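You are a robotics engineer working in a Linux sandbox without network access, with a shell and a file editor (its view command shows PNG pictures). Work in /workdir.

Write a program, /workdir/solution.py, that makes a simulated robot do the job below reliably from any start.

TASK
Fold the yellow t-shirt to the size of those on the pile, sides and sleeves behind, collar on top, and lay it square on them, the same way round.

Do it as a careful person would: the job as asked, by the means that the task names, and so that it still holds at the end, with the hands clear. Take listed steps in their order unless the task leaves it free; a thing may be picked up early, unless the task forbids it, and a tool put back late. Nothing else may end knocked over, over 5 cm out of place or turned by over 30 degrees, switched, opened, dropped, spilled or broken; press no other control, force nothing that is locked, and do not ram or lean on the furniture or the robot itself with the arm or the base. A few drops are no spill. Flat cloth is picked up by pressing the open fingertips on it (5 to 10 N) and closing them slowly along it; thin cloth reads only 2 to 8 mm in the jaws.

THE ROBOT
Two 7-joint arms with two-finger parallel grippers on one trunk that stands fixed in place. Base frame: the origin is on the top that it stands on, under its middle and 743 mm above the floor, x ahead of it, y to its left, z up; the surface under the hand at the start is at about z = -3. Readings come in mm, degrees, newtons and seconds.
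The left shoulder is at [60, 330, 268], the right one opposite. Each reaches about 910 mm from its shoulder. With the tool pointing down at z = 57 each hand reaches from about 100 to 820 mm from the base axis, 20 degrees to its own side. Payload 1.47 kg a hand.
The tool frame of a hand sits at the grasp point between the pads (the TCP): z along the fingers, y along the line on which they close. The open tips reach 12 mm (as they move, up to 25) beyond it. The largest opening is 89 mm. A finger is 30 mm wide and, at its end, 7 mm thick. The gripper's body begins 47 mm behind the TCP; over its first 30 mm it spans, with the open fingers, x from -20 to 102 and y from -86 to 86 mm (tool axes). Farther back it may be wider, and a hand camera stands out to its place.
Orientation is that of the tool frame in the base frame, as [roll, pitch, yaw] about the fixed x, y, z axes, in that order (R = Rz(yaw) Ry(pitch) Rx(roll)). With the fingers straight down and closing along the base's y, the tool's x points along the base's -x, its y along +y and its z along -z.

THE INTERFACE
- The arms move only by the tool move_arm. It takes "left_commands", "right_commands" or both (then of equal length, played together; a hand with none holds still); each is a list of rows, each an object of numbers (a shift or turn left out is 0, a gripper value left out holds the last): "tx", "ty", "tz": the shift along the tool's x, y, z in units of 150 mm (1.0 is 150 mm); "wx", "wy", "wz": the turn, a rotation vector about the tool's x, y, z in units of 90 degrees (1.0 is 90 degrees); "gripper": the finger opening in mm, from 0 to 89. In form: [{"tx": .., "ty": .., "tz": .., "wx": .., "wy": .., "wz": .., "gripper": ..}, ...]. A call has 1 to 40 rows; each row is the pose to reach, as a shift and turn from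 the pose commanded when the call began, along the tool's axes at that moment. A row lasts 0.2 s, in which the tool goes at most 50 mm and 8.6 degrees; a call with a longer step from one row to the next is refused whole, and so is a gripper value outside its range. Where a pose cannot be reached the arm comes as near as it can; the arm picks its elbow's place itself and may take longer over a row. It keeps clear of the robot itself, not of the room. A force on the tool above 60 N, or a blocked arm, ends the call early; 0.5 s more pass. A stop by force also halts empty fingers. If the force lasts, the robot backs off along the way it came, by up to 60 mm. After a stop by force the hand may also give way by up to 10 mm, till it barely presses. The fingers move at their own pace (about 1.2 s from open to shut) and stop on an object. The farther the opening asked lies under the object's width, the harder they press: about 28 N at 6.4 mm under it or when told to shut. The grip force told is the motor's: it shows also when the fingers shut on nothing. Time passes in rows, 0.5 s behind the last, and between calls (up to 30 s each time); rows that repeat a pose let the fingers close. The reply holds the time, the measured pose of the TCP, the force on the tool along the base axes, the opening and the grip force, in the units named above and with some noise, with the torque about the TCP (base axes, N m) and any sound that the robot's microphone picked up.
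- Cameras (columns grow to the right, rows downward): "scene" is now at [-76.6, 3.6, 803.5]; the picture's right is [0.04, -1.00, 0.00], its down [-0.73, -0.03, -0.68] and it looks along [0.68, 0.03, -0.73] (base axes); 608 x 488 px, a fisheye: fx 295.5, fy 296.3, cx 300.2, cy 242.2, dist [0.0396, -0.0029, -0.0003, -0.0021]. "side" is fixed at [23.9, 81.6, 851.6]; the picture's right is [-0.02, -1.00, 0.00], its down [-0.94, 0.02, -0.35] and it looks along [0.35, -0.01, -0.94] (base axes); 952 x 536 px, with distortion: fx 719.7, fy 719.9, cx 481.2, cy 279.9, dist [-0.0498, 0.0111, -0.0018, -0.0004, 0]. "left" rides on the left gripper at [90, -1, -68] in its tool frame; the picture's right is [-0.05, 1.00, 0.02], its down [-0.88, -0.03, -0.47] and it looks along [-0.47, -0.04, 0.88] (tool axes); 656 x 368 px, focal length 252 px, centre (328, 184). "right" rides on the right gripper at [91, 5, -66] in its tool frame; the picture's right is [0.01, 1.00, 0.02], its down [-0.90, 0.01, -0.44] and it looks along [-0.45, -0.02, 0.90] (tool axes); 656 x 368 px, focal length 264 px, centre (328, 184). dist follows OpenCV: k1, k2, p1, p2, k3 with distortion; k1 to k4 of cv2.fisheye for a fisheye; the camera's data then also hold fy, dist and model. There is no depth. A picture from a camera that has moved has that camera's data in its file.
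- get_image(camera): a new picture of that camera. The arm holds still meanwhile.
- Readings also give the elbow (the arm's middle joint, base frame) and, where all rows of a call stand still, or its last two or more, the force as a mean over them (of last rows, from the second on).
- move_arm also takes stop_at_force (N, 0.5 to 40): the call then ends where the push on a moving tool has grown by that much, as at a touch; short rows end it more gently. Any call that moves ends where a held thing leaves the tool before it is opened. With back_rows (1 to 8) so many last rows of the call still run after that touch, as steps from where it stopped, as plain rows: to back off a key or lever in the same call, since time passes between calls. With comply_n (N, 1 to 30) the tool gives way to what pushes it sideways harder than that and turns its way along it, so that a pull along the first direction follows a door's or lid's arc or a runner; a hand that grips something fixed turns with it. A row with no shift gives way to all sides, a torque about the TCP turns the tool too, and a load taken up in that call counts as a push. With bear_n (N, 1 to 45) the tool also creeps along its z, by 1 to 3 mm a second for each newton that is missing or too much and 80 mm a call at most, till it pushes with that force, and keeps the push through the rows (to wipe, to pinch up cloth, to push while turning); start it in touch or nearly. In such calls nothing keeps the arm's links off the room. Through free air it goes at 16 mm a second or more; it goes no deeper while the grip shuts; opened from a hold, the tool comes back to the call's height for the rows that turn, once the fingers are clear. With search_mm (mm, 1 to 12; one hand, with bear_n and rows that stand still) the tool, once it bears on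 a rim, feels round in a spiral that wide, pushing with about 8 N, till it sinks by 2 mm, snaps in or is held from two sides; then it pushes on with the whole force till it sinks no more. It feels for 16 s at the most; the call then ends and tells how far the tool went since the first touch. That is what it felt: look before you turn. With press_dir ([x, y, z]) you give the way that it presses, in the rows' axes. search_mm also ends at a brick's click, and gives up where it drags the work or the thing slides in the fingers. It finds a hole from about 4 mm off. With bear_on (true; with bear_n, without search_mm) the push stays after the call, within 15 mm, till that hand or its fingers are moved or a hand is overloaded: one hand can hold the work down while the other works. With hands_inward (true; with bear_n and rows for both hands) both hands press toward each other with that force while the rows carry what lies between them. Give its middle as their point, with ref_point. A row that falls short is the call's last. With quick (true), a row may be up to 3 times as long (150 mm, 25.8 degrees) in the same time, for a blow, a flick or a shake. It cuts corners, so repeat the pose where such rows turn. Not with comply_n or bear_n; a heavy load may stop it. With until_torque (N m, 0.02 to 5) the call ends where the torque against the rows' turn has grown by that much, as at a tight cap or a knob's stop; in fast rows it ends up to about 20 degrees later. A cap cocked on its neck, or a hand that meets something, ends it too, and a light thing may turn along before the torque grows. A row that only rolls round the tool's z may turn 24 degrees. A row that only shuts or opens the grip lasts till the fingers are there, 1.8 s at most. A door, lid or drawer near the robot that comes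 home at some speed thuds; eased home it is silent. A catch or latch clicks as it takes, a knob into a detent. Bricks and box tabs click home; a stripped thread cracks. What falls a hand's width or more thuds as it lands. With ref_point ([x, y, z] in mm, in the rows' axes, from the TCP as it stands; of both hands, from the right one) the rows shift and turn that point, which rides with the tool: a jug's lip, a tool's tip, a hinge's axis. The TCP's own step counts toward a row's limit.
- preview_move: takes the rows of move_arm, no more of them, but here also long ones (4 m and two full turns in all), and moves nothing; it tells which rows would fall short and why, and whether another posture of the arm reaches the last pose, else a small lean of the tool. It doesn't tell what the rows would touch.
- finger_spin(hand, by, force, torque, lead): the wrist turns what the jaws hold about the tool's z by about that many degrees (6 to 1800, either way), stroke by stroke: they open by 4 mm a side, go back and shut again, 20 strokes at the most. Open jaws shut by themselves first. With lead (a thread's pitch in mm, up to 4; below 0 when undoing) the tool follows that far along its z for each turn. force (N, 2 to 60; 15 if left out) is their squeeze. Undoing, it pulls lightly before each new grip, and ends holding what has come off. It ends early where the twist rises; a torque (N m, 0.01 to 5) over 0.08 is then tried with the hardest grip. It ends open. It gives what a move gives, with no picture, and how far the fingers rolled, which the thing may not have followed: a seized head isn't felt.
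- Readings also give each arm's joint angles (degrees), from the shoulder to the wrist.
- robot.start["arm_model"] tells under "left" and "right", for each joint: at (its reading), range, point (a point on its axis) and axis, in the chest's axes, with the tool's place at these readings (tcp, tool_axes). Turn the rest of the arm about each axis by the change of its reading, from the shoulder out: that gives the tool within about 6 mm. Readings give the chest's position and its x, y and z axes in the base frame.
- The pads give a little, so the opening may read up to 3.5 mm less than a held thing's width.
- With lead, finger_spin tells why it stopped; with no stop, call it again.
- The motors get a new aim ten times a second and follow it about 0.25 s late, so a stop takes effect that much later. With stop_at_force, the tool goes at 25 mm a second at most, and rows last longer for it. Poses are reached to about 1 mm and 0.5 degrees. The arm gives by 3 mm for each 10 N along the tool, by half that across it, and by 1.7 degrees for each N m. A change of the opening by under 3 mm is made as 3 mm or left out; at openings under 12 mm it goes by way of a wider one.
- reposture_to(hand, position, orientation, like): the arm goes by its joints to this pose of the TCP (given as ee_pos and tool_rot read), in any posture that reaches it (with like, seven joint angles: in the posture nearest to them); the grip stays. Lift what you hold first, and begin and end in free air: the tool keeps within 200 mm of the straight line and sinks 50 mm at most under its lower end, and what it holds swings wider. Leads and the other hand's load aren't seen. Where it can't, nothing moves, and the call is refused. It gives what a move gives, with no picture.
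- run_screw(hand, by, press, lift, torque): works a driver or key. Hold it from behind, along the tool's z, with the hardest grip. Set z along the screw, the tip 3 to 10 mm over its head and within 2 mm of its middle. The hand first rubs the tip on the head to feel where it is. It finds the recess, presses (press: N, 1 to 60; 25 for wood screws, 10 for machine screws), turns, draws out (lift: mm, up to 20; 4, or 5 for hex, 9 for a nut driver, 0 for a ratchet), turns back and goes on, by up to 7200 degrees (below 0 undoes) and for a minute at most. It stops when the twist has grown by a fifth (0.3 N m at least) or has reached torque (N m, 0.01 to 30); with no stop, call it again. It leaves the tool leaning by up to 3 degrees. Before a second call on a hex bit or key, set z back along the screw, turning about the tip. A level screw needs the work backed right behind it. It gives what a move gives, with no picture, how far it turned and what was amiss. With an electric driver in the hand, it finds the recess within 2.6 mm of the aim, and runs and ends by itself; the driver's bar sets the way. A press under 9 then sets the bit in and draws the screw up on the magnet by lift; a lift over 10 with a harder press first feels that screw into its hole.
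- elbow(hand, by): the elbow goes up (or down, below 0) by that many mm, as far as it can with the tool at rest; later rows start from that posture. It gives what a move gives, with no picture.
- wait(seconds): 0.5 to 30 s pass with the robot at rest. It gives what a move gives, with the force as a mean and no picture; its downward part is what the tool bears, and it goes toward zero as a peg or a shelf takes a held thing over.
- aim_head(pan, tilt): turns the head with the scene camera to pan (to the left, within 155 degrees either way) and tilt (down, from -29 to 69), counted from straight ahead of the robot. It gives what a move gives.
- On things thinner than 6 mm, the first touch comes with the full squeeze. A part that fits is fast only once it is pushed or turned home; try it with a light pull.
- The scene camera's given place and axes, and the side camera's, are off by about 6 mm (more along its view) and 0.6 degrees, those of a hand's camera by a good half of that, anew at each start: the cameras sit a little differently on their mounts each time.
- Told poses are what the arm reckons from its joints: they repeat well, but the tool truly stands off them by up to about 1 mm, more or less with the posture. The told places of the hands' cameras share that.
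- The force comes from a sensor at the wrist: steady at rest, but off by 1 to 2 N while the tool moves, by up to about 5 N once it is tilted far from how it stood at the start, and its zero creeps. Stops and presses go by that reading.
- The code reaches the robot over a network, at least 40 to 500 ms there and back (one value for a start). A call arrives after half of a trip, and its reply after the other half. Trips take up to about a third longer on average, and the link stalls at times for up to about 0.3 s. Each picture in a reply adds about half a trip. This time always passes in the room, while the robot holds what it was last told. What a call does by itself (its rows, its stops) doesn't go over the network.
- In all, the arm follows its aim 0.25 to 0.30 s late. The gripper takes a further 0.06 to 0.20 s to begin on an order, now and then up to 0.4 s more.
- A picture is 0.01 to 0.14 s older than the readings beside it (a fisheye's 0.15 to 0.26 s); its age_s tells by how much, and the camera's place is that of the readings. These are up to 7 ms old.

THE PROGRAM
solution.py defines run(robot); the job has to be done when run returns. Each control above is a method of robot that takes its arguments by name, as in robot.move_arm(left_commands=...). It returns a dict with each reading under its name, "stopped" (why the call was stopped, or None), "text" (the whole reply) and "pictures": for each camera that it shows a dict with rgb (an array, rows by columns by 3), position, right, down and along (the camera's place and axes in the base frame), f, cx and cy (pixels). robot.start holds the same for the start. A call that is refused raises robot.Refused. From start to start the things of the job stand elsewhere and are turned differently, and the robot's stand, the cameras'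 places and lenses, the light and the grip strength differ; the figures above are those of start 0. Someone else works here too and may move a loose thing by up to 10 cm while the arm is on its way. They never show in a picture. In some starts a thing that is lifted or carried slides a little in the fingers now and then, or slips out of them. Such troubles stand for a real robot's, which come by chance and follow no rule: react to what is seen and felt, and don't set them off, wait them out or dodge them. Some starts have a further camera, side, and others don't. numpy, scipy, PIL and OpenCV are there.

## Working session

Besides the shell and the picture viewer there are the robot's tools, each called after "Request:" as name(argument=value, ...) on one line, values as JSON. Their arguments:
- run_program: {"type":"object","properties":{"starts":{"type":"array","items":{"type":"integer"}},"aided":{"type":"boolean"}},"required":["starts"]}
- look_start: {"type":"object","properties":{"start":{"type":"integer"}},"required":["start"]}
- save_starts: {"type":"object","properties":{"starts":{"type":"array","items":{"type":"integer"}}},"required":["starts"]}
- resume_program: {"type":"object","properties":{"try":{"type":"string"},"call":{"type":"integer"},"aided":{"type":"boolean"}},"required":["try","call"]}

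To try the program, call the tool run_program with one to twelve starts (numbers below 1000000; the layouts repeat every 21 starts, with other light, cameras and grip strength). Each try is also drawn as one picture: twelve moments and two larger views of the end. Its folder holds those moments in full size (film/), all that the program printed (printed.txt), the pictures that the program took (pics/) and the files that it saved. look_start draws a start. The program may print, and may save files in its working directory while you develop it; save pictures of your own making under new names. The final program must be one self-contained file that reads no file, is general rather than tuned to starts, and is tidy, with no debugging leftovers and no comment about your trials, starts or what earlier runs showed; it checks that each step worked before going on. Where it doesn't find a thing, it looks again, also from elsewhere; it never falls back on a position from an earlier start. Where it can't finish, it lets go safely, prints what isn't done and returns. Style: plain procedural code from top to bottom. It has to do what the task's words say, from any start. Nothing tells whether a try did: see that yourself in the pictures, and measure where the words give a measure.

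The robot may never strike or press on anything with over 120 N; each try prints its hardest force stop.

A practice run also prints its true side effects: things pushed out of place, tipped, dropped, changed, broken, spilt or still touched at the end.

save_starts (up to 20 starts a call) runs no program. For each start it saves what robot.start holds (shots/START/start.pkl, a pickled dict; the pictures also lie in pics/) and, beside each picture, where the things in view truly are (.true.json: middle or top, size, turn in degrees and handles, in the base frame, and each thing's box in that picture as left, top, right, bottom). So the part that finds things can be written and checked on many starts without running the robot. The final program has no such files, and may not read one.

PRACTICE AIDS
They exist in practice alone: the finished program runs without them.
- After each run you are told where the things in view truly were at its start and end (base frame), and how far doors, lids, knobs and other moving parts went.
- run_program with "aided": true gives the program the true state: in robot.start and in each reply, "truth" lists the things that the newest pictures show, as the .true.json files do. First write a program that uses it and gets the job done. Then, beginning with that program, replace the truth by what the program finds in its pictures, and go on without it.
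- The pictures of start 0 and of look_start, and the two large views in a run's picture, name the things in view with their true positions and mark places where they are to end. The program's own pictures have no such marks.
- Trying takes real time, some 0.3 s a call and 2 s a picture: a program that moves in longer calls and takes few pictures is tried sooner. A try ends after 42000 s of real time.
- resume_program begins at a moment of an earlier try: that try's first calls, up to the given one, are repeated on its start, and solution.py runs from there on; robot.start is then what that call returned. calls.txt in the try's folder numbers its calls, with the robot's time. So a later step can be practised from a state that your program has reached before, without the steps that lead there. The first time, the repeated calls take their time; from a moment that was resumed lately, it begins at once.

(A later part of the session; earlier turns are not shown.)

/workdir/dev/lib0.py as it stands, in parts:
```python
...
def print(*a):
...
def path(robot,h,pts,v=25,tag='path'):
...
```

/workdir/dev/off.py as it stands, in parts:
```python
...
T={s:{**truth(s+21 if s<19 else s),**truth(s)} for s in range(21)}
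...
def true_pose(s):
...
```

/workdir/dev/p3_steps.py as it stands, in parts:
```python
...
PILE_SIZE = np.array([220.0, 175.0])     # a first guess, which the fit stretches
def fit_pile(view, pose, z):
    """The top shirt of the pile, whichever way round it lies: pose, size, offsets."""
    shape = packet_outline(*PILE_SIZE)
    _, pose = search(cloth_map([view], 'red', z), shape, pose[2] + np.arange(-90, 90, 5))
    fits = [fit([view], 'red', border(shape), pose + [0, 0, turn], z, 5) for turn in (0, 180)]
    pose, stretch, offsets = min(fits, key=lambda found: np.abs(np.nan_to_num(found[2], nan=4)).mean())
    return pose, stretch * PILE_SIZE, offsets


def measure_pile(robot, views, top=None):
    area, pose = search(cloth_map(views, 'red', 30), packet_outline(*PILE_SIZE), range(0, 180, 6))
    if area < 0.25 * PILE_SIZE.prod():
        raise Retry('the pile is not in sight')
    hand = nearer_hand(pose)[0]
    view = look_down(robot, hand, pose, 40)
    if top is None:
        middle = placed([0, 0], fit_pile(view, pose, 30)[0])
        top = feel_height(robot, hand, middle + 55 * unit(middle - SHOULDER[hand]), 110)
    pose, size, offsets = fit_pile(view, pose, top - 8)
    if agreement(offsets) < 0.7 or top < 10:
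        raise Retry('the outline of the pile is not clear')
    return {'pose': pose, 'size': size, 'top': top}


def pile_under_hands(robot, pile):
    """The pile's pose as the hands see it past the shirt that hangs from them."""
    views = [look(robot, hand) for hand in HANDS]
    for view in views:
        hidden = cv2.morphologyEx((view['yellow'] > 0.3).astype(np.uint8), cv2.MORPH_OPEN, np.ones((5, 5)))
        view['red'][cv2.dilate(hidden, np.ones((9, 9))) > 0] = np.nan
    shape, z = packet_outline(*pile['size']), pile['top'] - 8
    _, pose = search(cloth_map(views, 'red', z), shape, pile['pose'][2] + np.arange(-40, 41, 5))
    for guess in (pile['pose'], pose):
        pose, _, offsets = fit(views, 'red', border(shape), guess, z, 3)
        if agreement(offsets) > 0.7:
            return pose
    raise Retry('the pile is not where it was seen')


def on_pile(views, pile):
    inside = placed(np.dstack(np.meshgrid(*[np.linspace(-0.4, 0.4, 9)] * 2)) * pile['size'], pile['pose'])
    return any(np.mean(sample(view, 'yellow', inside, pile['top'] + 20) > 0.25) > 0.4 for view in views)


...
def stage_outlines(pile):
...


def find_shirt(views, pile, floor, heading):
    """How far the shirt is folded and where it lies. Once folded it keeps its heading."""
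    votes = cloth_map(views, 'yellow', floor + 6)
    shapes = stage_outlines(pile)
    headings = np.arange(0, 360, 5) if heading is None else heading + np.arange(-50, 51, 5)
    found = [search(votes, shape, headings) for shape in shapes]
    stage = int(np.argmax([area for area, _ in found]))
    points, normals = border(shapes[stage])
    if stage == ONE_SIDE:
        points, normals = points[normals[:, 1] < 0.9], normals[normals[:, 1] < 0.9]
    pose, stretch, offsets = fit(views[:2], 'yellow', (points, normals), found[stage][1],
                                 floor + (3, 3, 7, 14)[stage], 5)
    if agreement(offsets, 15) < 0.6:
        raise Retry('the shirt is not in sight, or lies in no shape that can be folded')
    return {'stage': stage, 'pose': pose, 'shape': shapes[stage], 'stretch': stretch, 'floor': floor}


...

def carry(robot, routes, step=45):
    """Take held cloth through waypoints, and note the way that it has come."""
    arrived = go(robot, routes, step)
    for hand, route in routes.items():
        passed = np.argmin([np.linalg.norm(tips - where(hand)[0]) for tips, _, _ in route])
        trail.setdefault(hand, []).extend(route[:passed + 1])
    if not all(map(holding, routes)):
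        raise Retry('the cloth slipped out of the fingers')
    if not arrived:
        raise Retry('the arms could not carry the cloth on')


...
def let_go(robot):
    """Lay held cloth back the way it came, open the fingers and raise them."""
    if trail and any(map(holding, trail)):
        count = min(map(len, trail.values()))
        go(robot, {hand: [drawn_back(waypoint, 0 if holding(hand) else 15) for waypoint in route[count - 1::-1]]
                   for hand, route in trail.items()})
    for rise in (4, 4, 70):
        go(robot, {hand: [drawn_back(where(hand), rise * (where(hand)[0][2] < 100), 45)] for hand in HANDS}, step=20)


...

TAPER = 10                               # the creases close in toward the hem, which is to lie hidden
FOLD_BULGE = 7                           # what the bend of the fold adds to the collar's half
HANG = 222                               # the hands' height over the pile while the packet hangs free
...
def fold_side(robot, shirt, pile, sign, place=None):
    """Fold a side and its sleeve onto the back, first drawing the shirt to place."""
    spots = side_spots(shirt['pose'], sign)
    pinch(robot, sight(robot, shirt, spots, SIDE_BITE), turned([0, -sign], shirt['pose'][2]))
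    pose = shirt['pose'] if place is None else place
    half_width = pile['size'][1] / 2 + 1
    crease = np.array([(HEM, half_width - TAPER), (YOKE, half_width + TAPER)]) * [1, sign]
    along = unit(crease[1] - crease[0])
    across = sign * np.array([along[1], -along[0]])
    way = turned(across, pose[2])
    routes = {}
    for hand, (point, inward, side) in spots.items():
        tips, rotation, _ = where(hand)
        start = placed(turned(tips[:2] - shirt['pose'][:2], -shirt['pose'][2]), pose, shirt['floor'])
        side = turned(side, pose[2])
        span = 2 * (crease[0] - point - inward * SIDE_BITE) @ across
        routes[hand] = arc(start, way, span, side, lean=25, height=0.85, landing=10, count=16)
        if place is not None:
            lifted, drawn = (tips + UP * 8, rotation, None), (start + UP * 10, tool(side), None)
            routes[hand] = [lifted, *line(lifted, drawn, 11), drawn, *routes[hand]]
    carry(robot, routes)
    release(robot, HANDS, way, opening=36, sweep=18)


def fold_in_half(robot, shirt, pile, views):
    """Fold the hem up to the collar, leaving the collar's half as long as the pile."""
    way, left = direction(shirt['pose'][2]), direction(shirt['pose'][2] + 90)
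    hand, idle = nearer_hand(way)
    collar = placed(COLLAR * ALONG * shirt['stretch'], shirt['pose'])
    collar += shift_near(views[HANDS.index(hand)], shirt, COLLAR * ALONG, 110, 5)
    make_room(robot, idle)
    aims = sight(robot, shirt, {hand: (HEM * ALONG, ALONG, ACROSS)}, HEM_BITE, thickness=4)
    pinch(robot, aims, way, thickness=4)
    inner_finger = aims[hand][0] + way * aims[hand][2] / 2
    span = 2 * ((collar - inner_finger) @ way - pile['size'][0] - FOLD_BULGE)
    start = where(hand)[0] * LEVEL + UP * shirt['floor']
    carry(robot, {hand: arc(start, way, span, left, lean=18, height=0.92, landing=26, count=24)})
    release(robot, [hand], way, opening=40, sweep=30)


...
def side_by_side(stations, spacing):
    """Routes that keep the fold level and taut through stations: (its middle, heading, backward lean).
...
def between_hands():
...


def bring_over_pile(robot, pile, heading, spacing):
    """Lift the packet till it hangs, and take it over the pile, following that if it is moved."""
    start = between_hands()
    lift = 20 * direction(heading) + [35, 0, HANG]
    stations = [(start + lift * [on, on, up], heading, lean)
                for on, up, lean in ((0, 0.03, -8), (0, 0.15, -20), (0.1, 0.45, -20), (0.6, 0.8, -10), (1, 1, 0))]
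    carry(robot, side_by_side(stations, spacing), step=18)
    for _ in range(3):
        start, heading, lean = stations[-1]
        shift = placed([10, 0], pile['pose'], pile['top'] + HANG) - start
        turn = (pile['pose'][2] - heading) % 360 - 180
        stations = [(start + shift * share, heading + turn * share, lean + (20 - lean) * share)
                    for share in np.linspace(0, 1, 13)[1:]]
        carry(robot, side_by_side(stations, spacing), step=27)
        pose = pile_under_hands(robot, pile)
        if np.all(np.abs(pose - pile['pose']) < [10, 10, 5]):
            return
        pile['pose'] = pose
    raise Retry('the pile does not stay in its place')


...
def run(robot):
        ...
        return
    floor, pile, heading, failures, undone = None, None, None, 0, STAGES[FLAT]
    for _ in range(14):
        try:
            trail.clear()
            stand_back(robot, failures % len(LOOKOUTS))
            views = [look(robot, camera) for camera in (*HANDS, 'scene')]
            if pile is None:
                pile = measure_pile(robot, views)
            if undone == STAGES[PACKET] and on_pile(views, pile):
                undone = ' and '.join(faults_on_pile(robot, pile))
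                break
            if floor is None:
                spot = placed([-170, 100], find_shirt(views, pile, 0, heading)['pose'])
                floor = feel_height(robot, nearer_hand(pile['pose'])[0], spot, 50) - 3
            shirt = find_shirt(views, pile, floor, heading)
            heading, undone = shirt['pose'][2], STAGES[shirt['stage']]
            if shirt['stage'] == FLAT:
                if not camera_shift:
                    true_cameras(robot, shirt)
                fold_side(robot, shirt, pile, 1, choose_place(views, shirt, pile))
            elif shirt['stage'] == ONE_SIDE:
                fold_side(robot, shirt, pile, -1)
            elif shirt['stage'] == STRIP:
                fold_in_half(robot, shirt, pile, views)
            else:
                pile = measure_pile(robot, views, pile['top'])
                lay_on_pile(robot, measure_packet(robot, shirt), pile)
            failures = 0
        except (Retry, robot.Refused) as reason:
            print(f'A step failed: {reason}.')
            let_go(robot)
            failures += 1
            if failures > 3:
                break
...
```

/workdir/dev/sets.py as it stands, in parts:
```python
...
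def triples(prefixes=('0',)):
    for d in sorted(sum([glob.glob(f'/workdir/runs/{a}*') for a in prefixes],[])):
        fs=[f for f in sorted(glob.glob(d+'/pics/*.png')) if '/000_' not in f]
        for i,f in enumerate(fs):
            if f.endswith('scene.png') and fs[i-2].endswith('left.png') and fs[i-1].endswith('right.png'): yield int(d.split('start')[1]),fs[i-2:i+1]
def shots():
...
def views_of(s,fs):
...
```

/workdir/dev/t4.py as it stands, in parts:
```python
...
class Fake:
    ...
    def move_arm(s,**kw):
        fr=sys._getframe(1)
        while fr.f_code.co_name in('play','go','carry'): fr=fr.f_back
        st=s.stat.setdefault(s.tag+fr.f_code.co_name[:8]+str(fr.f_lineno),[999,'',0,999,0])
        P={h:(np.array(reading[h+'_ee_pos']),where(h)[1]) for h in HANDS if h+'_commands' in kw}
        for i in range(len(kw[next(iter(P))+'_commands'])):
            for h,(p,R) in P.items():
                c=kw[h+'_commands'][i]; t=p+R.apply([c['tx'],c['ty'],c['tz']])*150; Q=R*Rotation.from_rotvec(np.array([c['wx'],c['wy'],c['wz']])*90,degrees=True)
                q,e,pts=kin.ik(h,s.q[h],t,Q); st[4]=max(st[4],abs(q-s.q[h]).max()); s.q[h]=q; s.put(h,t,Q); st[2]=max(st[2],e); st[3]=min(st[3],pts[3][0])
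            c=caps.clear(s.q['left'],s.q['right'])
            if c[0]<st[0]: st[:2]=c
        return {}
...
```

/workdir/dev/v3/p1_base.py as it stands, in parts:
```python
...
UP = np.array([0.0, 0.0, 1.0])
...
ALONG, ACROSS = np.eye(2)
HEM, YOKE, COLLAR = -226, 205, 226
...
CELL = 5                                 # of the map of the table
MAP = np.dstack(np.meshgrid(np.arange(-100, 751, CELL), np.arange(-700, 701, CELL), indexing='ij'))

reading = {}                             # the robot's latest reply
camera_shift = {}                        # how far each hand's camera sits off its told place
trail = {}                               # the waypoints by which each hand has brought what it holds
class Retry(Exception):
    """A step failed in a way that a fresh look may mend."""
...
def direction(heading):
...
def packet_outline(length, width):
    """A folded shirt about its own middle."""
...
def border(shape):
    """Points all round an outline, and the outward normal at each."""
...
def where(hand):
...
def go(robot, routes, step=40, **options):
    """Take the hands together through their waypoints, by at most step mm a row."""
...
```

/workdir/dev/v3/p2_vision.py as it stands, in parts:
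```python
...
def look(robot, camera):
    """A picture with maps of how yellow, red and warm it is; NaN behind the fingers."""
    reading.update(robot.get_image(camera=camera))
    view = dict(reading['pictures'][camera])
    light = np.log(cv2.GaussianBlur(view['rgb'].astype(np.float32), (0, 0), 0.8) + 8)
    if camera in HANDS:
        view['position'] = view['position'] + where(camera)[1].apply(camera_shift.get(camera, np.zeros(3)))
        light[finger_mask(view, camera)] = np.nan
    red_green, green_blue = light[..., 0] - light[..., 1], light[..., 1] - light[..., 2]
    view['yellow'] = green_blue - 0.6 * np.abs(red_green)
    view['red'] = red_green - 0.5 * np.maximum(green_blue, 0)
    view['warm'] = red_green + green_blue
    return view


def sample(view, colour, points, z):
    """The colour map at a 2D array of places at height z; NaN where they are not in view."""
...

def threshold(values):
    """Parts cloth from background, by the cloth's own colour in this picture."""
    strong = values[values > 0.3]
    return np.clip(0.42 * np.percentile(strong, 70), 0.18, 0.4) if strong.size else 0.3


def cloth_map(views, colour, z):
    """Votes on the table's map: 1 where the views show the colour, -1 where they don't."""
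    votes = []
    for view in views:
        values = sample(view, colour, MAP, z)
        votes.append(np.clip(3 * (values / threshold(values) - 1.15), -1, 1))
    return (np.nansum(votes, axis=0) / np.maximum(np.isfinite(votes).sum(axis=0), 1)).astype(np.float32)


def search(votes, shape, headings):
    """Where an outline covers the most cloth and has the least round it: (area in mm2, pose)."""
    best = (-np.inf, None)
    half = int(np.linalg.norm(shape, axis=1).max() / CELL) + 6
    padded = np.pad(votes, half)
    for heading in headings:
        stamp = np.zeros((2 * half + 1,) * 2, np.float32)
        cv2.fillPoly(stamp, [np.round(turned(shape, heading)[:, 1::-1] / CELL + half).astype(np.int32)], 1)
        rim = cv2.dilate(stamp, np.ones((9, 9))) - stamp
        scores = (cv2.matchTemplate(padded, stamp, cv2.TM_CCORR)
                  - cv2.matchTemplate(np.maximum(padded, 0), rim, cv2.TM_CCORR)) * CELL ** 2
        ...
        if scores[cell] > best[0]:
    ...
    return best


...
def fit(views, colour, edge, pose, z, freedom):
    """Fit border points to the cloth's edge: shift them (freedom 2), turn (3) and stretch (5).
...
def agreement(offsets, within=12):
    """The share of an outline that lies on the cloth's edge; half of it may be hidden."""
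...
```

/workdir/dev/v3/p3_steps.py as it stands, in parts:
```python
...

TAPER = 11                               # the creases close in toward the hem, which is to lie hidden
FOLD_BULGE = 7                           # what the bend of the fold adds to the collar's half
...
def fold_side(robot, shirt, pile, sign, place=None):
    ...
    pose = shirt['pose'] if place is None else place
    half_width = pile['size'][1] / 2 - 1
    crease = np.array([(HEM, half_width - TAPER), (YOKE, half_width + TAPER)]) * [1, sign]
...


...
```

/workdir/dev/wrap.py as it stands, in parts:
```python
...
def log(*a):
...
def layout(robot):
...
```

View /workdir/dev/m1.png

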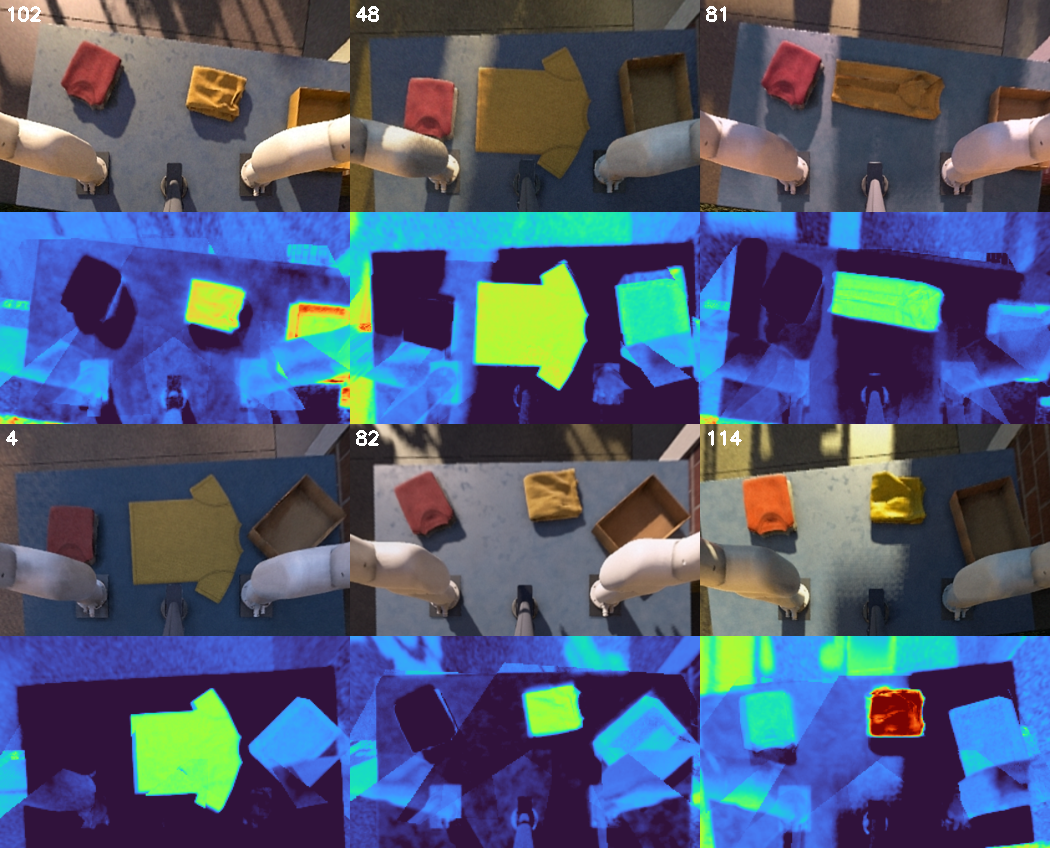

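```bash
cd /workdir/dev; cat > col3.py <<'E'
from sets import *
seen=set(); R=[]
for s,fs in triples():
    if s in seen: continue
    seen.add(s); V=views_of(s,fs); G=np.dstack(np.meshgrid(*[np.linspace(-60,60,25)]*2))
    for k,v in enumerate(V):
        L=np.log(cv2.GaussianBlur(v['rgb'].astype('f4'),(0,0),.8)+8); L[np.isnan(v['red'])]=np.nan; v['rg']=L[...,0]-L[...,1]; v['gb']=L[...,1]-L[...,2]; o=[s,k]
        for n,dz in(('yellow t-shirt',0),('folded red t-shirt',10)):
            p=T[s%21][n]['centre']; o+=list(np.nanmedian(np.array([sample(v,c,G+p[:2],p[2]+dz) for c in('rg','gb')]).reshape(2,-1),1))
        R.append(o)
R=np.array(R); np.set_printoptions(precision=2,suppress=True)
print('pile most yellow');print(R[np.argsort(-(R[:,5]-.6*R[:,4]))[:6]])
print('pile least red');print(R[np.argsort(R[:,4]-.5*np.maximum(R[:,5],0))[:6]])
print('shirt reddest');print(R[np.argsort(-R[:,2])[:4]])
print('shirt least yellow');print(R[np.argsort(R[:,3]-.6*R[:,2])[:5]])
E
python col3.py
```

```text
pile most yellow
[[114.     2.     0.13   1.4    0.8    0.8 ]
 [114.     0.     0.2    1.15   0.79   0.62]
 [ 89.     2.     0.18   1.39   0.71   0.53]
 [112.     2.     0.14   1.05   0.62   0.47]
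 [121.     0.     0.12   1.01   0.58   0.41]
 [ 49.     0.     0.14   0.95   0.56   0.39]]
pile least red
[[ 69.     0.     0.11   0.73   0.47   0.31]
 [ 78.     1.     0.09   0.52   0.38   0.03]
 [ 49.     0.     0.14   0.95   0.56   0.39]
 [ 48.     1.     0.14   0.58   0.44   0.14]
 [121.     0.     0.12   1.01   0.58   0.41]
 [ 83.     2.     0.04   0.79   0.48   0.2 ]]
shirt reddest
[[ 55.     2.     0.49   0.84   1.03  -0.15]
 [111.     1.     0.48   0.86    nan    nan]
 [111.     2.     0.44   1.07   0.99   0.03]
 [ 95.     1.     0.44   1.08   0.73   0.03]]
shirt least yellow
[[ 81.     1.     0.38   0.49   0.82  -0.08]
 [100.     1.     0.34   0.5     nan    nan]
 [ 93.     1.     0.31   0.53    nan    nan]
 [110.     2.     0.35   0.57   0.76  -0.21]
 [ 51.     1.     0.21   0.48    nan    nan]]
```

```bash
cd /workdir/dev; python show.py 019_start10[5689] 019_start11[0-3] 019_start12 2>&1 | tail -12
```

```text
105 fold -118 collar 112 v -89..86 size 230x175 fill 0.89 turn -3 H10/50/90/99 [20 28 36 42] sd 6.3
106 fold -113 collar 110 v -105..92 size 223x197 fill 0.88 turn -1 H10/50/90/99 [20 26 34 38] sd 5.4
108 fold -109 collar 124 v -90..100 size 233x190 fill 0.91 turn -4 H10/50/90/99 [26 32 40 44] sd 6.0
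109 fold -116 collar 113 v -91..102 size 229x193 fill 0.89 turn -2 H10/50/90/99 [28 34 38 40] sd 4.1
110 fold -114 collar 119 v -107..92 size 233x199 fill 0.89 turn -1 H10/50/90/99 [26 32 36 40] sd 4.8
111 fold -120 collar 117 v -89..110 size 237x199 fill 0.89 turn -7 H10/50/90/99 [24 30 36 38] sd 5.2
112 fold -119 collar 114 v -103..100 size 233x203 fill 0.88 turn -1 H10/50/90/99 [24 30 34 40] sd 4.9
113 fold -111 collar 114 v -92..98 size 225x190 fill 0.88 turn 0 H10/50/90/99 [24 30 34 40] sd 4.5
121 fold -116 collar 118 v -98..103 size 234x201 fill 0.88 turn -4 H10/50/90/99 [28 32 36 36] sd 3.5
122 fold -112 collar 113 v -95..89 size 225x184 fill 0.87 turn -4 H10/50/90/99 [22 32 46 68] sd 9.8
```

View /workdir/dev/m1.png

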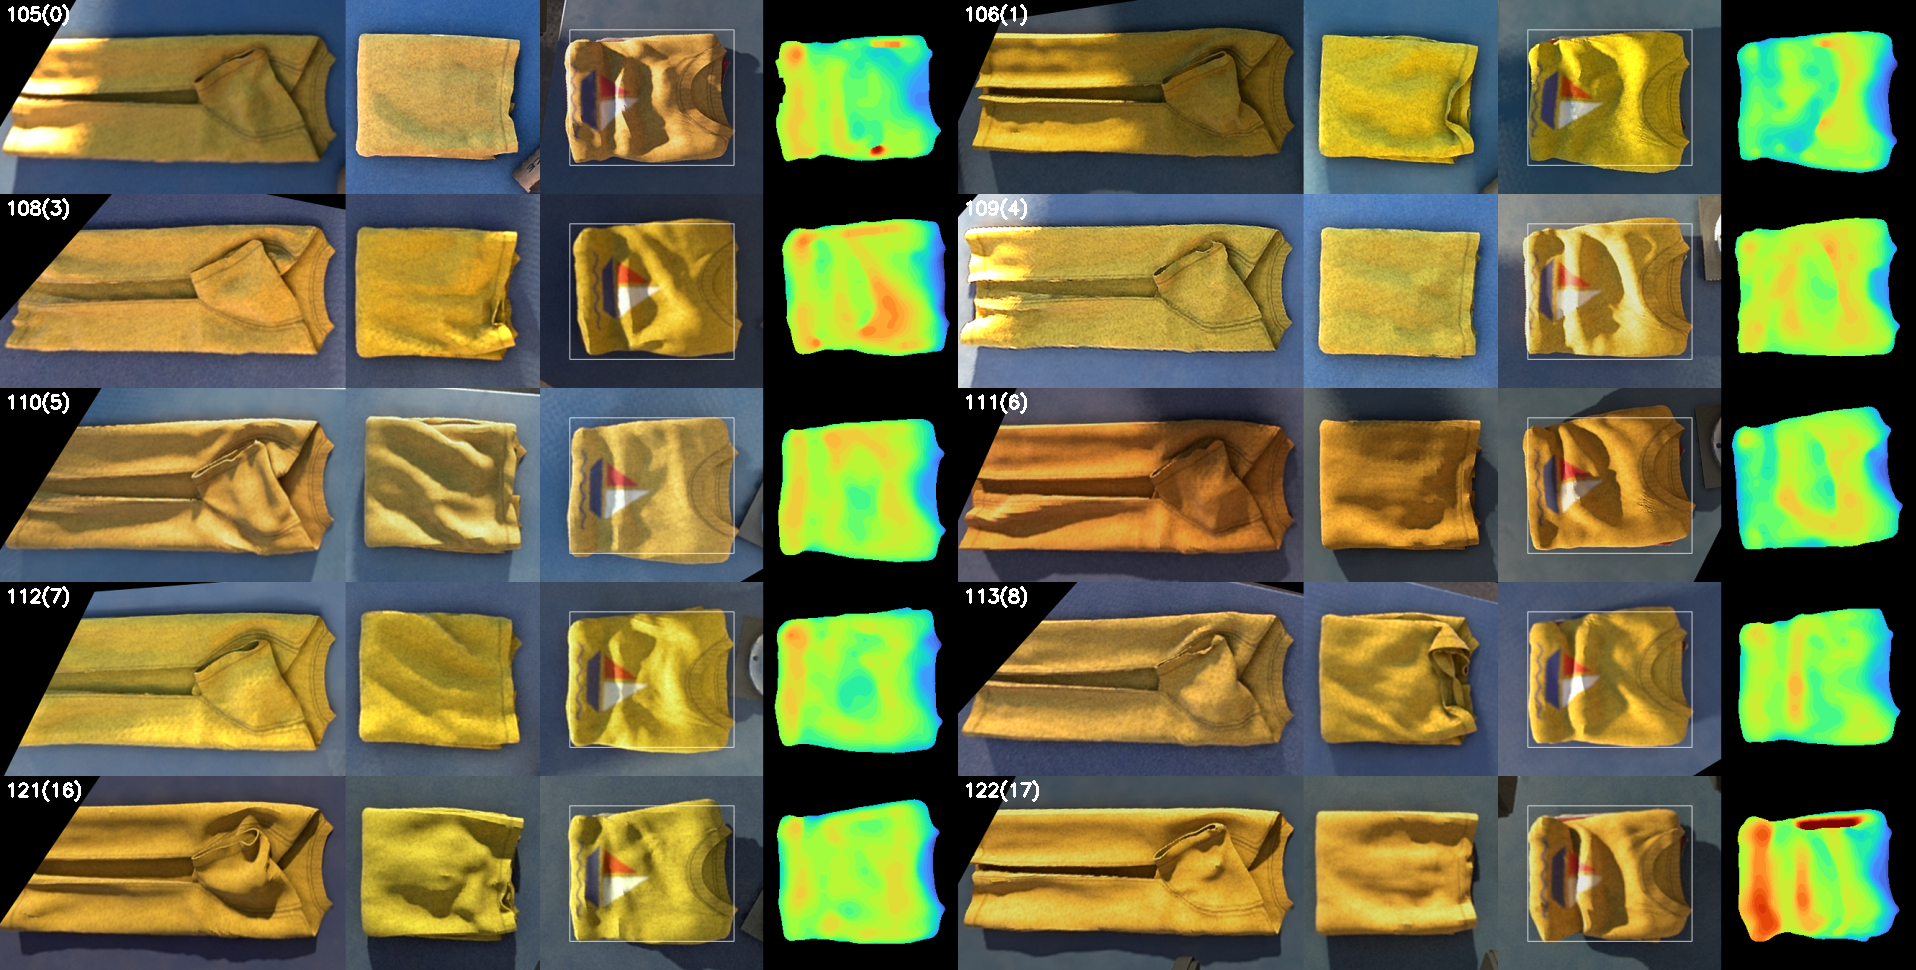

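```bash
cd /workdir/dev; python - <<'E'
def sub(f,pairs):
    s=open(f).read()
    for a,b in pairs:
        assert s.count(a)==1,(f,a,s.count(a)); s=s.replace(a,b)
    open(f,'w').write(s)
sub('p1_base.py',[("indexing='ij'))\n","""indexing='ij'))
WORKPLACE = (380, 0)                     # the middle of what both hands reach
FAINT = 0.18                             # the least that a cloth's colour reads
""")])
s=open('p2_vision.py').read()
old=s[s.index('def threshold'):s.index('def search')]
sub('p2_vision.py',[("green_blue - 0.6 * np.abs(red_green)","green_blue - 0.6 * np.abs(red_green) - np.maximum(red_green - 0.5, 0)"),
(old,'''def threshold(values):
    """Parts cloth from background, by the cloth's own colour in this picture."""
    strong = values[values > FAINT]
    return np.clip(0.42 * np.percentile(strong, 70), 0.12, 0.4) if strong.size else FAINT


def cloth_map(views, colour, z, place, radius):
    """Votes on the table's map: up to 1 on the most strongly coloured thing near a place, below 0 off it."""
    layers = np.array([sample(view, colour, MAP, z) for view in views])
    seen = np.isfinite(layers).sum(axis=0)
    values = np.nansum(layers, axis=0) / np.maximum(seen, 1)
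    strength = np.minimum(values, cv2.blur(values, (21, 21))) * (np.linalg.norm(MAP - place[:2], axis=2) < radius)
    peak = np.unravel_index(strength.argmax(), strength.shape)
    votes = np.clip(5 * (values / max(strength[peak], FAINT) - 0.42), -1, 1) * (seen > 0)
    _, things = cv2.connectedComponents((votes >= 0).astype(np.uint8))
    return np.where(things == things[peak], votes, np.minimum(votes, -0.3)).astype(np.float32)


'''),
("    padded = np.pad(votes, half)\n","    padded = np.pad(votes, half, constant_values=-1)\n")])
sub('p3_steps.py',[
("cloth_map([view], 'red', z), shape","cloth_map([view], 'red', z, pose, 150), shape"),
('''def measure_pile(robot, views, top=None):
    area, pose = search(cloth_map(views, 'red', 30), packet_outline(*PILE_SIZE), range(0, 180, 6))
''','''def measure_pile(robot, views, place, radius, top=None):
    """Find the pile within radius of a place, and measure it from above and, once, by touch."""
    area, pose = search(cloth_map(views, 'red', 30, place, radius), packet_outline(*PILE_SIZE), range(0, 180, 6))
'''),
("(view['yellow'] > 0.3)","(view['yellow'] > FAINT)"),
("    _, pose = search(cloth_map(views, 'red', z), shape,","    _, pose = search(cloth_map(views, 'red', z, pile['pose'], 200), shape,"),
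("pile['top'] + 20) > 0.25) > 0.4 for view in views)","pile['top'] + 20) > FAINT) > 0.4 for view in views[:2])"),
("cloth_map(views, 'yellow', floor + 6)","cloth_map(views, 'yellow', floor + 6, WORKPLACE, 250)"),
("pile = measure_pile(robot, views)\n","pile = measure_pile(robot, views, WORKPLACE, 560)\n"),
("measure_pile(robot, views, pile['top'])","measure_pile(robot, views, pile['pose'], 200, pile['top'])"),
("TAPER = 10 ","TAPER = 11 "),("pile['size'][1] / 2 + 1","pile['size'][1] / 2 - 1"),
("{hand: (HEM * ALONG, ALONG, ACROSS)}","{hand: (np.array([HEM, FLAPS_MEET]), ALONG, ACROSS)}"),
("FOLD_BULGE = 7 ","FLAPS_MEET = 6                           # v at which one pinch on the hem takes both folded sides\nFOLD_BULGE = 7 "),
('''def carry(robot, routes, step=45):
    """Take held cloth through waypoints, and note the way that it has come."""
    arrived = go(robot, routes, step)
    for hand, route in routes.items():
''','''def carry(robot, routes, step=45, way_back=None):
    """Take held cloth through waypoints, and note the way by which it can be laid back."""
    arrived = go(robot, routes, step)
    for hand, route in (way_back or routes).items():
'''),
('''    start = between_hands()
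    lift = 20 * direction(heading) + [35, 0, HANG]
''','''    start, way = between_hands(), direction(heading)
    lift = 20 * way + [35, 0, HANG]
'''),
('''    carry(robot, side_by_side(stations, spacing), step=18)
''','''    undraped = [(start + way * on + UP * up, heading, lean)
                for on, up, lean in ((0, 16, -12), (25, 54, -20), (80, 110, -28), (150, 160, -38), (185, 182, -42),
                                     (175, HANG, -40))]
    carry(robot, side_by_side(stations, spacing), step=18, way_back=side_by_side(undraped + stations[-1:], spacing))
'''),
("                   for hand, route in trail.items()})\n","                   for hand, route in trail.items()}, step=22)\n"),
])
E
cat > fs.py <<'E'
from sets import *; from multiprocessing import Pool; import sys
cv2.setNumThreads(1)
def one(a):
    s,fs,first=a; V=views_of(s,fs); t=T[s%21]['folded red t-shirt']; pile=dict(pose=np.r_[t['centre'][:2],t['yaw']+90],size=np.array([221,176.]),top=38)
    if on_pile(V,pile): return None
    area,p=search(cloth_map(V,'red',30,WORKPLACE,560),packet_outline(*PILE_SIZE),range(0,180,6)); o=[area/PILE_SIZE.prod(),np.linalg.norm(p[:2]-pile['pose'][:2])]
    tp=true_pose(s)[0]; votes=cloth_map(V,'yellow',4,WORKPLACE,250); F=[search(votes,sh,np.arange(0,360,5) if first else tp[2]+np.arange(-50,51,5)) for sh in stage_outlines(pile)]
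    sc=np.array([f[0] for f in F]); st=sc.argmax(); o+=[st,1-np.sort(sc)[-2]/sc.max()]
    if first: o+=[np.linalg.norm(F[st][1][:2]-tp[:2]),abs((F[st][1][2]-tp[2]+180)%360-180)]
    else: o+=[0,0]
    if fs:
        pts,n=border(stage_outlines(pile)[st]); k=n[:,1]<(.9 if st==1 else 2); o.append(agreement(fit(V[:2],'yellow',(pts[k],n[k]),F[st][1],-2+(3,3,7,14)[st],5)[2],15))
    else: o.append(1)
    return o
A=[];last=None
for s,fs in triples(): d=os.path.dirname(fs[0]); A.append((s,fs,d!=last and int(fs[0][-12:-9])<10)); last=d
A+=[(s,None,True) for s,_ in shots()]
with Pool(2) as p: R=p.map(one,A)
nm=lambda a:(a[1][0].split('/')[3].replace('_start',':')+'/'+a[1][0][-12:-9]) if a[1] else a[0]
print('on pile',sum(r is None for r in R),[nm(a) for a,r in zip(A,R) if r is None and (a[2] or int(a[1][0][-12:-9])<70)])
A=[a for a,r in zip(A,R) if r]; R=np.array([r for r in R if r]); run=np.array([bool(a[1]) for a in A])
for n,k,sg in(('pile area',0,1),('pile off',1,-1),('stage margin',3,1),('shirt off',4,-1),('turn',5,-1),('agree',6,1)):
    for m in (run,~run): print(n,[(nm(A[i]),round(float(R[i,k]),2)) for i in np.argsort(sg*R[:,k]) if m[i]][:6])
seq={}
for a,r in zip(A,R): seq.setdefault(str(nm(a)).split('/')[0],[]).append(int(r[2]))
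print({k:''.join(map(str,v)) for k,v in seq.items() if v not in([0],[0,1,2,3])})
E
time python fs.py
```

```text
Traceback (most recent call last):
  File "/workdir/dev/fs.py", line 16, in <module>
    for s,fs in triples(): d=os.path.dirname(fs[0]); A.append((s,fs,d!=last and int(fs[0][-12:-9])<10)); last=d
                                             ~~^^^
IndexError: list index out of range

real	0m0.307s
user	0m0.477s
sys	0m0.024s
```

```bash
cd /workdir/dev; sed -i "s/if f.endswith('scene.png') and fs/if i>1 and f.endswith('scene.png') and fs/" sets.py; time python fs.py
```

```text
on pile 15 []
pile area [('019:109/110', 0.0), ('017:86/045', 0.29), ('011:65/098', 0.31), ('017:86/007', 0.34), ('011:65/105', 0.38), ('019:107/006', 0.4)]
pile area [(1060, 0.49), (1073, 0.58), (1010, 0.62), (1015, 0.63), (1032, 0.67), (1052, 0.7)]
pile off [('018:100/110', 875.01), ('018:97/113', 867.94), ('018:104/110', 863.16), ('018:90/109', 859.95), ('019:111/110', 829.57), ('019:112/107', 823.79)]
pile off [(1043, 30.27), (1089, 27.2), (1099, 23.02), (10, 22.09), (23, 19.65), (1059, 19.31)]
stage margin [('018:90/109', -11.0), ('018:99/109', -2.55), ('019:110/108', -2.46), ('019:109/110', -2.1), ('011:65/105', -1.86), ('019:112/107', -1.69)]
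stage margin [(1030, 0.19), (1025, 0.2), (1099, 0.2), (2, 0.21), (1028, 0.21), (1051, 0.21)]
shirt off [('010:61/005', 13.23), ('018:103/007', 12.83), ('016:77/006', 12.64), ('009:49/005', 12.46), ('012:72/007', 12.19), ('017:70/006', 11.42)]
shirt off [(1043, 28.41), (1089, 20.13), (1033, 18.65), (1059, 18.18), (1034, 17.89), (1076, 16.9)]
turn [('019:122/007', 3.11), ('006:12/006', 3.11), ('010:54/005', 3.11), ('018:96/007', 3.11), ('012:73/007', 3.09), ('009:46/005', 2.92)]
turn [(1005, 3.47), (1026, 3.47), (1025, 3.11), (1088, 3.11), (1083, 3.11), (10, 3.09)]
agree [('018:90/109', 0.0), ('019:111/110', 0.0), ('018:97/113', 0.0), ('018:94/111', 0.0), ('018:104/110', 0.0), ('018:99/109', 0.0)]
agree [(1088, 1.0), (1089, 1.0), (1090, 1.0), (1091, 1.0), (1092, 1.0), (1093, 1.0)]
{'003:5': '0112', '011:65': '012333', '011:70': '01123', '018:100': '01232', '018:104': '01233', '018:90': '01233', '018:94': '01232', '018:97': '01233', '018:99': '01233', '019:107': '000123333', '019:109': '01233', '019:110': '01233', '019:111': '01233', '019:112': '01233', '019:114': '0123333'}
real	1m51.886s
user	3m27.070s
sys	0m2.265s
```

```bash
cd /workdir/dev; cat > sub.py <<'E'
def sub(f,pairs):
    s=open(f).read()
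    for a,b in pairs:
        assert s.count(a)==1,(f,a,s.count(a)); s=s.replace(a,b)
    open(f,'w').write(s)
E
python - <<'E'
from sub import sub
sub('p3_steps.py',[("    return any(np.mean(sample(view, 'yellow', inside, pile['top'] + 20) > FAINT) > 0.4 for view in views[:2])\n",
"""    yellow, red = (sum(np.mean(sample(view, colour, inside, pile['top'] + 20) > FAINT) for view in views)
                   for colour in ('yellow', 'red'))
    return yellow > max(2 * red, 0.25)
"""),("area < 0.25 *","area < 0.15 *")])
E
time python fs.py | cut -c1-260
```

```text
on pile 22 []
pile area [('007:6/099', -0.03), ('017:86/045', 0.29), ('011:65/098', 0.31), ('017:86/007', 0.34), ('011:65/105', 0.38), ('019:107/006', 0.4)]
pile area [(1060, 0.49), (1073, 0.58), (1010, 0.62), (1015, 0.63), (1032, 0.67), (1052, 0.7)]
pile off [('007:6/099', 69.08), ('012:67/044', 36.89), ('011:65/105', 29.0), ('011:65/098', 29.0), ('017:86/045', 24.52), ('017:86/007', 24.52)]
pile off [(1043, 30.27), (1089, 27.2), (1099, 23.02), (10, 22.09), (23, 19.65), (1059, 19.31)]
stage margin [('011:65/105', -1.86), ('008:6/100', -1.68), ('011:65/098', -1.53), ('003:5/029', 0.03), ('007:6/099', 0.13), ('003:5/033', 0.13)]
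stage margin [(1030, 0.19), (1025, 0.2), (1099, 0.2), (2, 0.21), (1028, 0.21), (1051, 0.21)]
shirt off [('010:61/005', 13.23), ('018:103/007', 12.83), ('016:77/006', 12.64), ('009:49/005', 12.46), ('012:72/007', 12.19), ('017:70/006', 11.42)]
shirt off [(1043, 28.41), (1089, 20.13), (1033, 18.65), (1059, 18.18), (1034, 17.89), (1076, 16.9)]
turn [('019:122/007', 3.11), ('006:12/006', 3.11), ('018:96/007', 3.11), ('010:54/005', 3.11), ('012:73/007', 3.09), ('017:88/007', 2.92)]
turn [(1005, 3.47), (1026, 3.47), (1025, 3.11), (1088, 3.11), (1083, 3.11), (10, 3.09)]
agree [('008:6/100', 0.0), ('007:6/099', 0.39), ('003:5/029', 0.4), ('003:5/033', 0.45), ('019:107/150', 0.45), ('003:5/037', 0.47)]
agree [(1092, 1.0), (1093, 1.0), (1094, 1.0), (1095, 1.0), (1096, 1.0), (1097, 1.0)]
{'003:5': '0112', '007:6': '23', '008:6': '3', '011:65': '012333', '011:70': '01123', '019:107': '000123333', '019:114': '0123333'}
real	1m53.588s
user	3m29.697s
sys	0m2.110s
```

```bash
cd /workdir/dev; BACK=1 python t4.py 2>&1 | cut -c1-200; cat > tw.py <<'E'

def tweak(robot):
    if layout(robot) in (16,5):
        real=pile_under_hands; n=[0]
        def once(r,p):
            n[0]+=1
            if n[0]==1: raise Retry('forced')
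            return real(r,p)
        globals()['pile_under_hands']=once
E
cat p1_base.py p2_vision.py p3_steps.py wrap.py tw.py > ../solution.py
```

```text
0 -83  []
1 -103 Blet_go176: elb-102 []
2 -61  []
3 -80 Lbring_ov357: elb-86 Blet_go176: elb-86 []
4 -97 Blet_go176: elb-115 []
5 -76 Blet_go176: elb-112 []
6 -92  []
7 -97 Blet_go176: elb-93 []
8 -70 Blet_go179: dq28 []
9 -89  []
10 -103 Blet_go176: elb-99 []
11 -76 Blet_go176: elb-107 []
12 -82 Blet_go176: elb-102 []
13 -98  []
14 -77 Blet_go176: elb-100 []
15 -73 Blet_go176: elb-101 []
16 -100 Blet_go176: elb-119 []
17 -82 Blet_go176: elb-120 []
18 -98 Blet_go176: elb-120 []
19 -92 Blet_go176: elb-116 []
20 -79 Blet_go176: elb-91 []
```

```bash
cd /workdir/dev; sed "s/st\[3\]=min(st\[3\],pts\[3\]\[0\])/st[3]=min(st[3],pts[3][0]); (pts[3][0]<-95 and print(h,np.round(t),np.round(pts[3]),np.round(q)))/" t4.py > t5.py; BACK=1 python t5.py 18 | cut -c1-150 | awk 'NR%2'
```

```text
right [ 346. -183.  254.] [ -97. -293.  519.] [ -1. -40.  40. 145.  -6.  65.  39.]
right [ 332. -219.  253.] [-108. -291.  510.] [ -1. -43.  42. 147. -11.  70.  38.]
right [ 318. -254.  251.] [-120. -289.  502.] [ -2. -45.  44. 151. -15.  73.  37.]
right [ 317. -263.  210.] [-110. -283.  507.] [ -3. -43.  48. 155. -16.  68.  41.]
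18 -98 Blet_go176: elb-120 []
```

```bash
cd /workdir/dev; python - <<'E'
from sub import sub
sub('p3_steps.py',[("""    undraped = [(start + way * on + UP * up, heading, lean)
                for on, up, lean in ((0, 16, -12), (25, 54, -20), (80, 110, -28), (150, 160, -38), (185, 182, -42),
                                     (175, HANG, -40))]
""","""    undraped = [(start + way * on + [15, 0, up], heading, -15)
                for on, up in ((0, 16), (25, 54), (80, 110), (150, 160), (185, 182), (175, HANG))]
""")])
E
BACK=1 python t4.py 2>&1 | cut -c1-200 | grep :
```

```text
1 -103 Blet_go176: elb-133 []
3 -80 Lbring_ov356: elb-86 Blet_go176: elb-86 []
4 -97 Blet_go176: elb-129 []
5 -76 Blet_go176: elb-94 []
7 -97 Blet_go176: elb-130 []
9 -89 Blet_go176: elb-103 []
10 -103 Blet_go176: elb-133 []
11 -76 Blet_go176: elb-90 []
12 -82 Blet_go176: elb-101 []
14 -77 Blet_go176: elb-88 []
16 -100 Blet_go176: elb-130 []
17 -82 Blet_go176: elb-110 []
18 -98 Blet_go176: elb-133 []
19 -92 Blet_go176: elb-122 []
20 -79 Blet_go176: elb-89 []
```

```bash
cd /workdir/dev; python - <<'E'
from sub import sub
sub('p3_steps.py',[("""    undraped = [(start + way * on + [15, 0, up], heading, -15)
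                for on, up in ((0, 16), (25, 54), (80, 110), (150, 160), (185, 182), (175, HANG))]
""","""    laid_back = [(start + way * on + [15, 0, up], heading, -20)
                 for on, up in ((-100, 16), (-75, 54), (-20, 110), (50, 160), (85, 182), (75, HANG))]
"""),("side_by_side(undraped + stations","side_by_side(laid_back + stations")])
E
BACK=1 python t4.py 2>&1 | cut -c1-200 | grep :; cat p1_base.py p2_vision.py p3_steps.py wrap.py tw.py > ../solution.py
```

```text
1 -103 Blet_go176:10fore/j6 Blet_go179:10fore/j6 Bpart_han202:11fore/j7 []
3 -80 Lbring_ov356: elb-86 Blet_go176: elb-86 []
5 -76 Blet_go176: elb-89 []
7 -97 Bpart_han202:17fore/j7 []
10 -103 Blet_go176:14fore/j6 Blet_go179:14fore/j6 Bpart_han202:16fore/j7 []
16 -100 Blet_go176: elb-88 []
17 -82 Blet_go176: elb-92 []
18 -98 Blet_go176: elb-88 []
19 -92 Blet_go176: elb-86 []
```

```bash
cd /workdir/dev; sed -i 's/((-100, 16), (-75, 54), (-20, 110), (50, 160), (85, 182), (75, HANG))/((-90, 16), (-65, 54), (-10, 110), (55, 160), (90, 182), (75, HANG))/' p3_steps.py; cat p1_base.py p2_vision.py p3_steps.py wrap.py tw.py > ../solution.py
```

```text
(no output)
```

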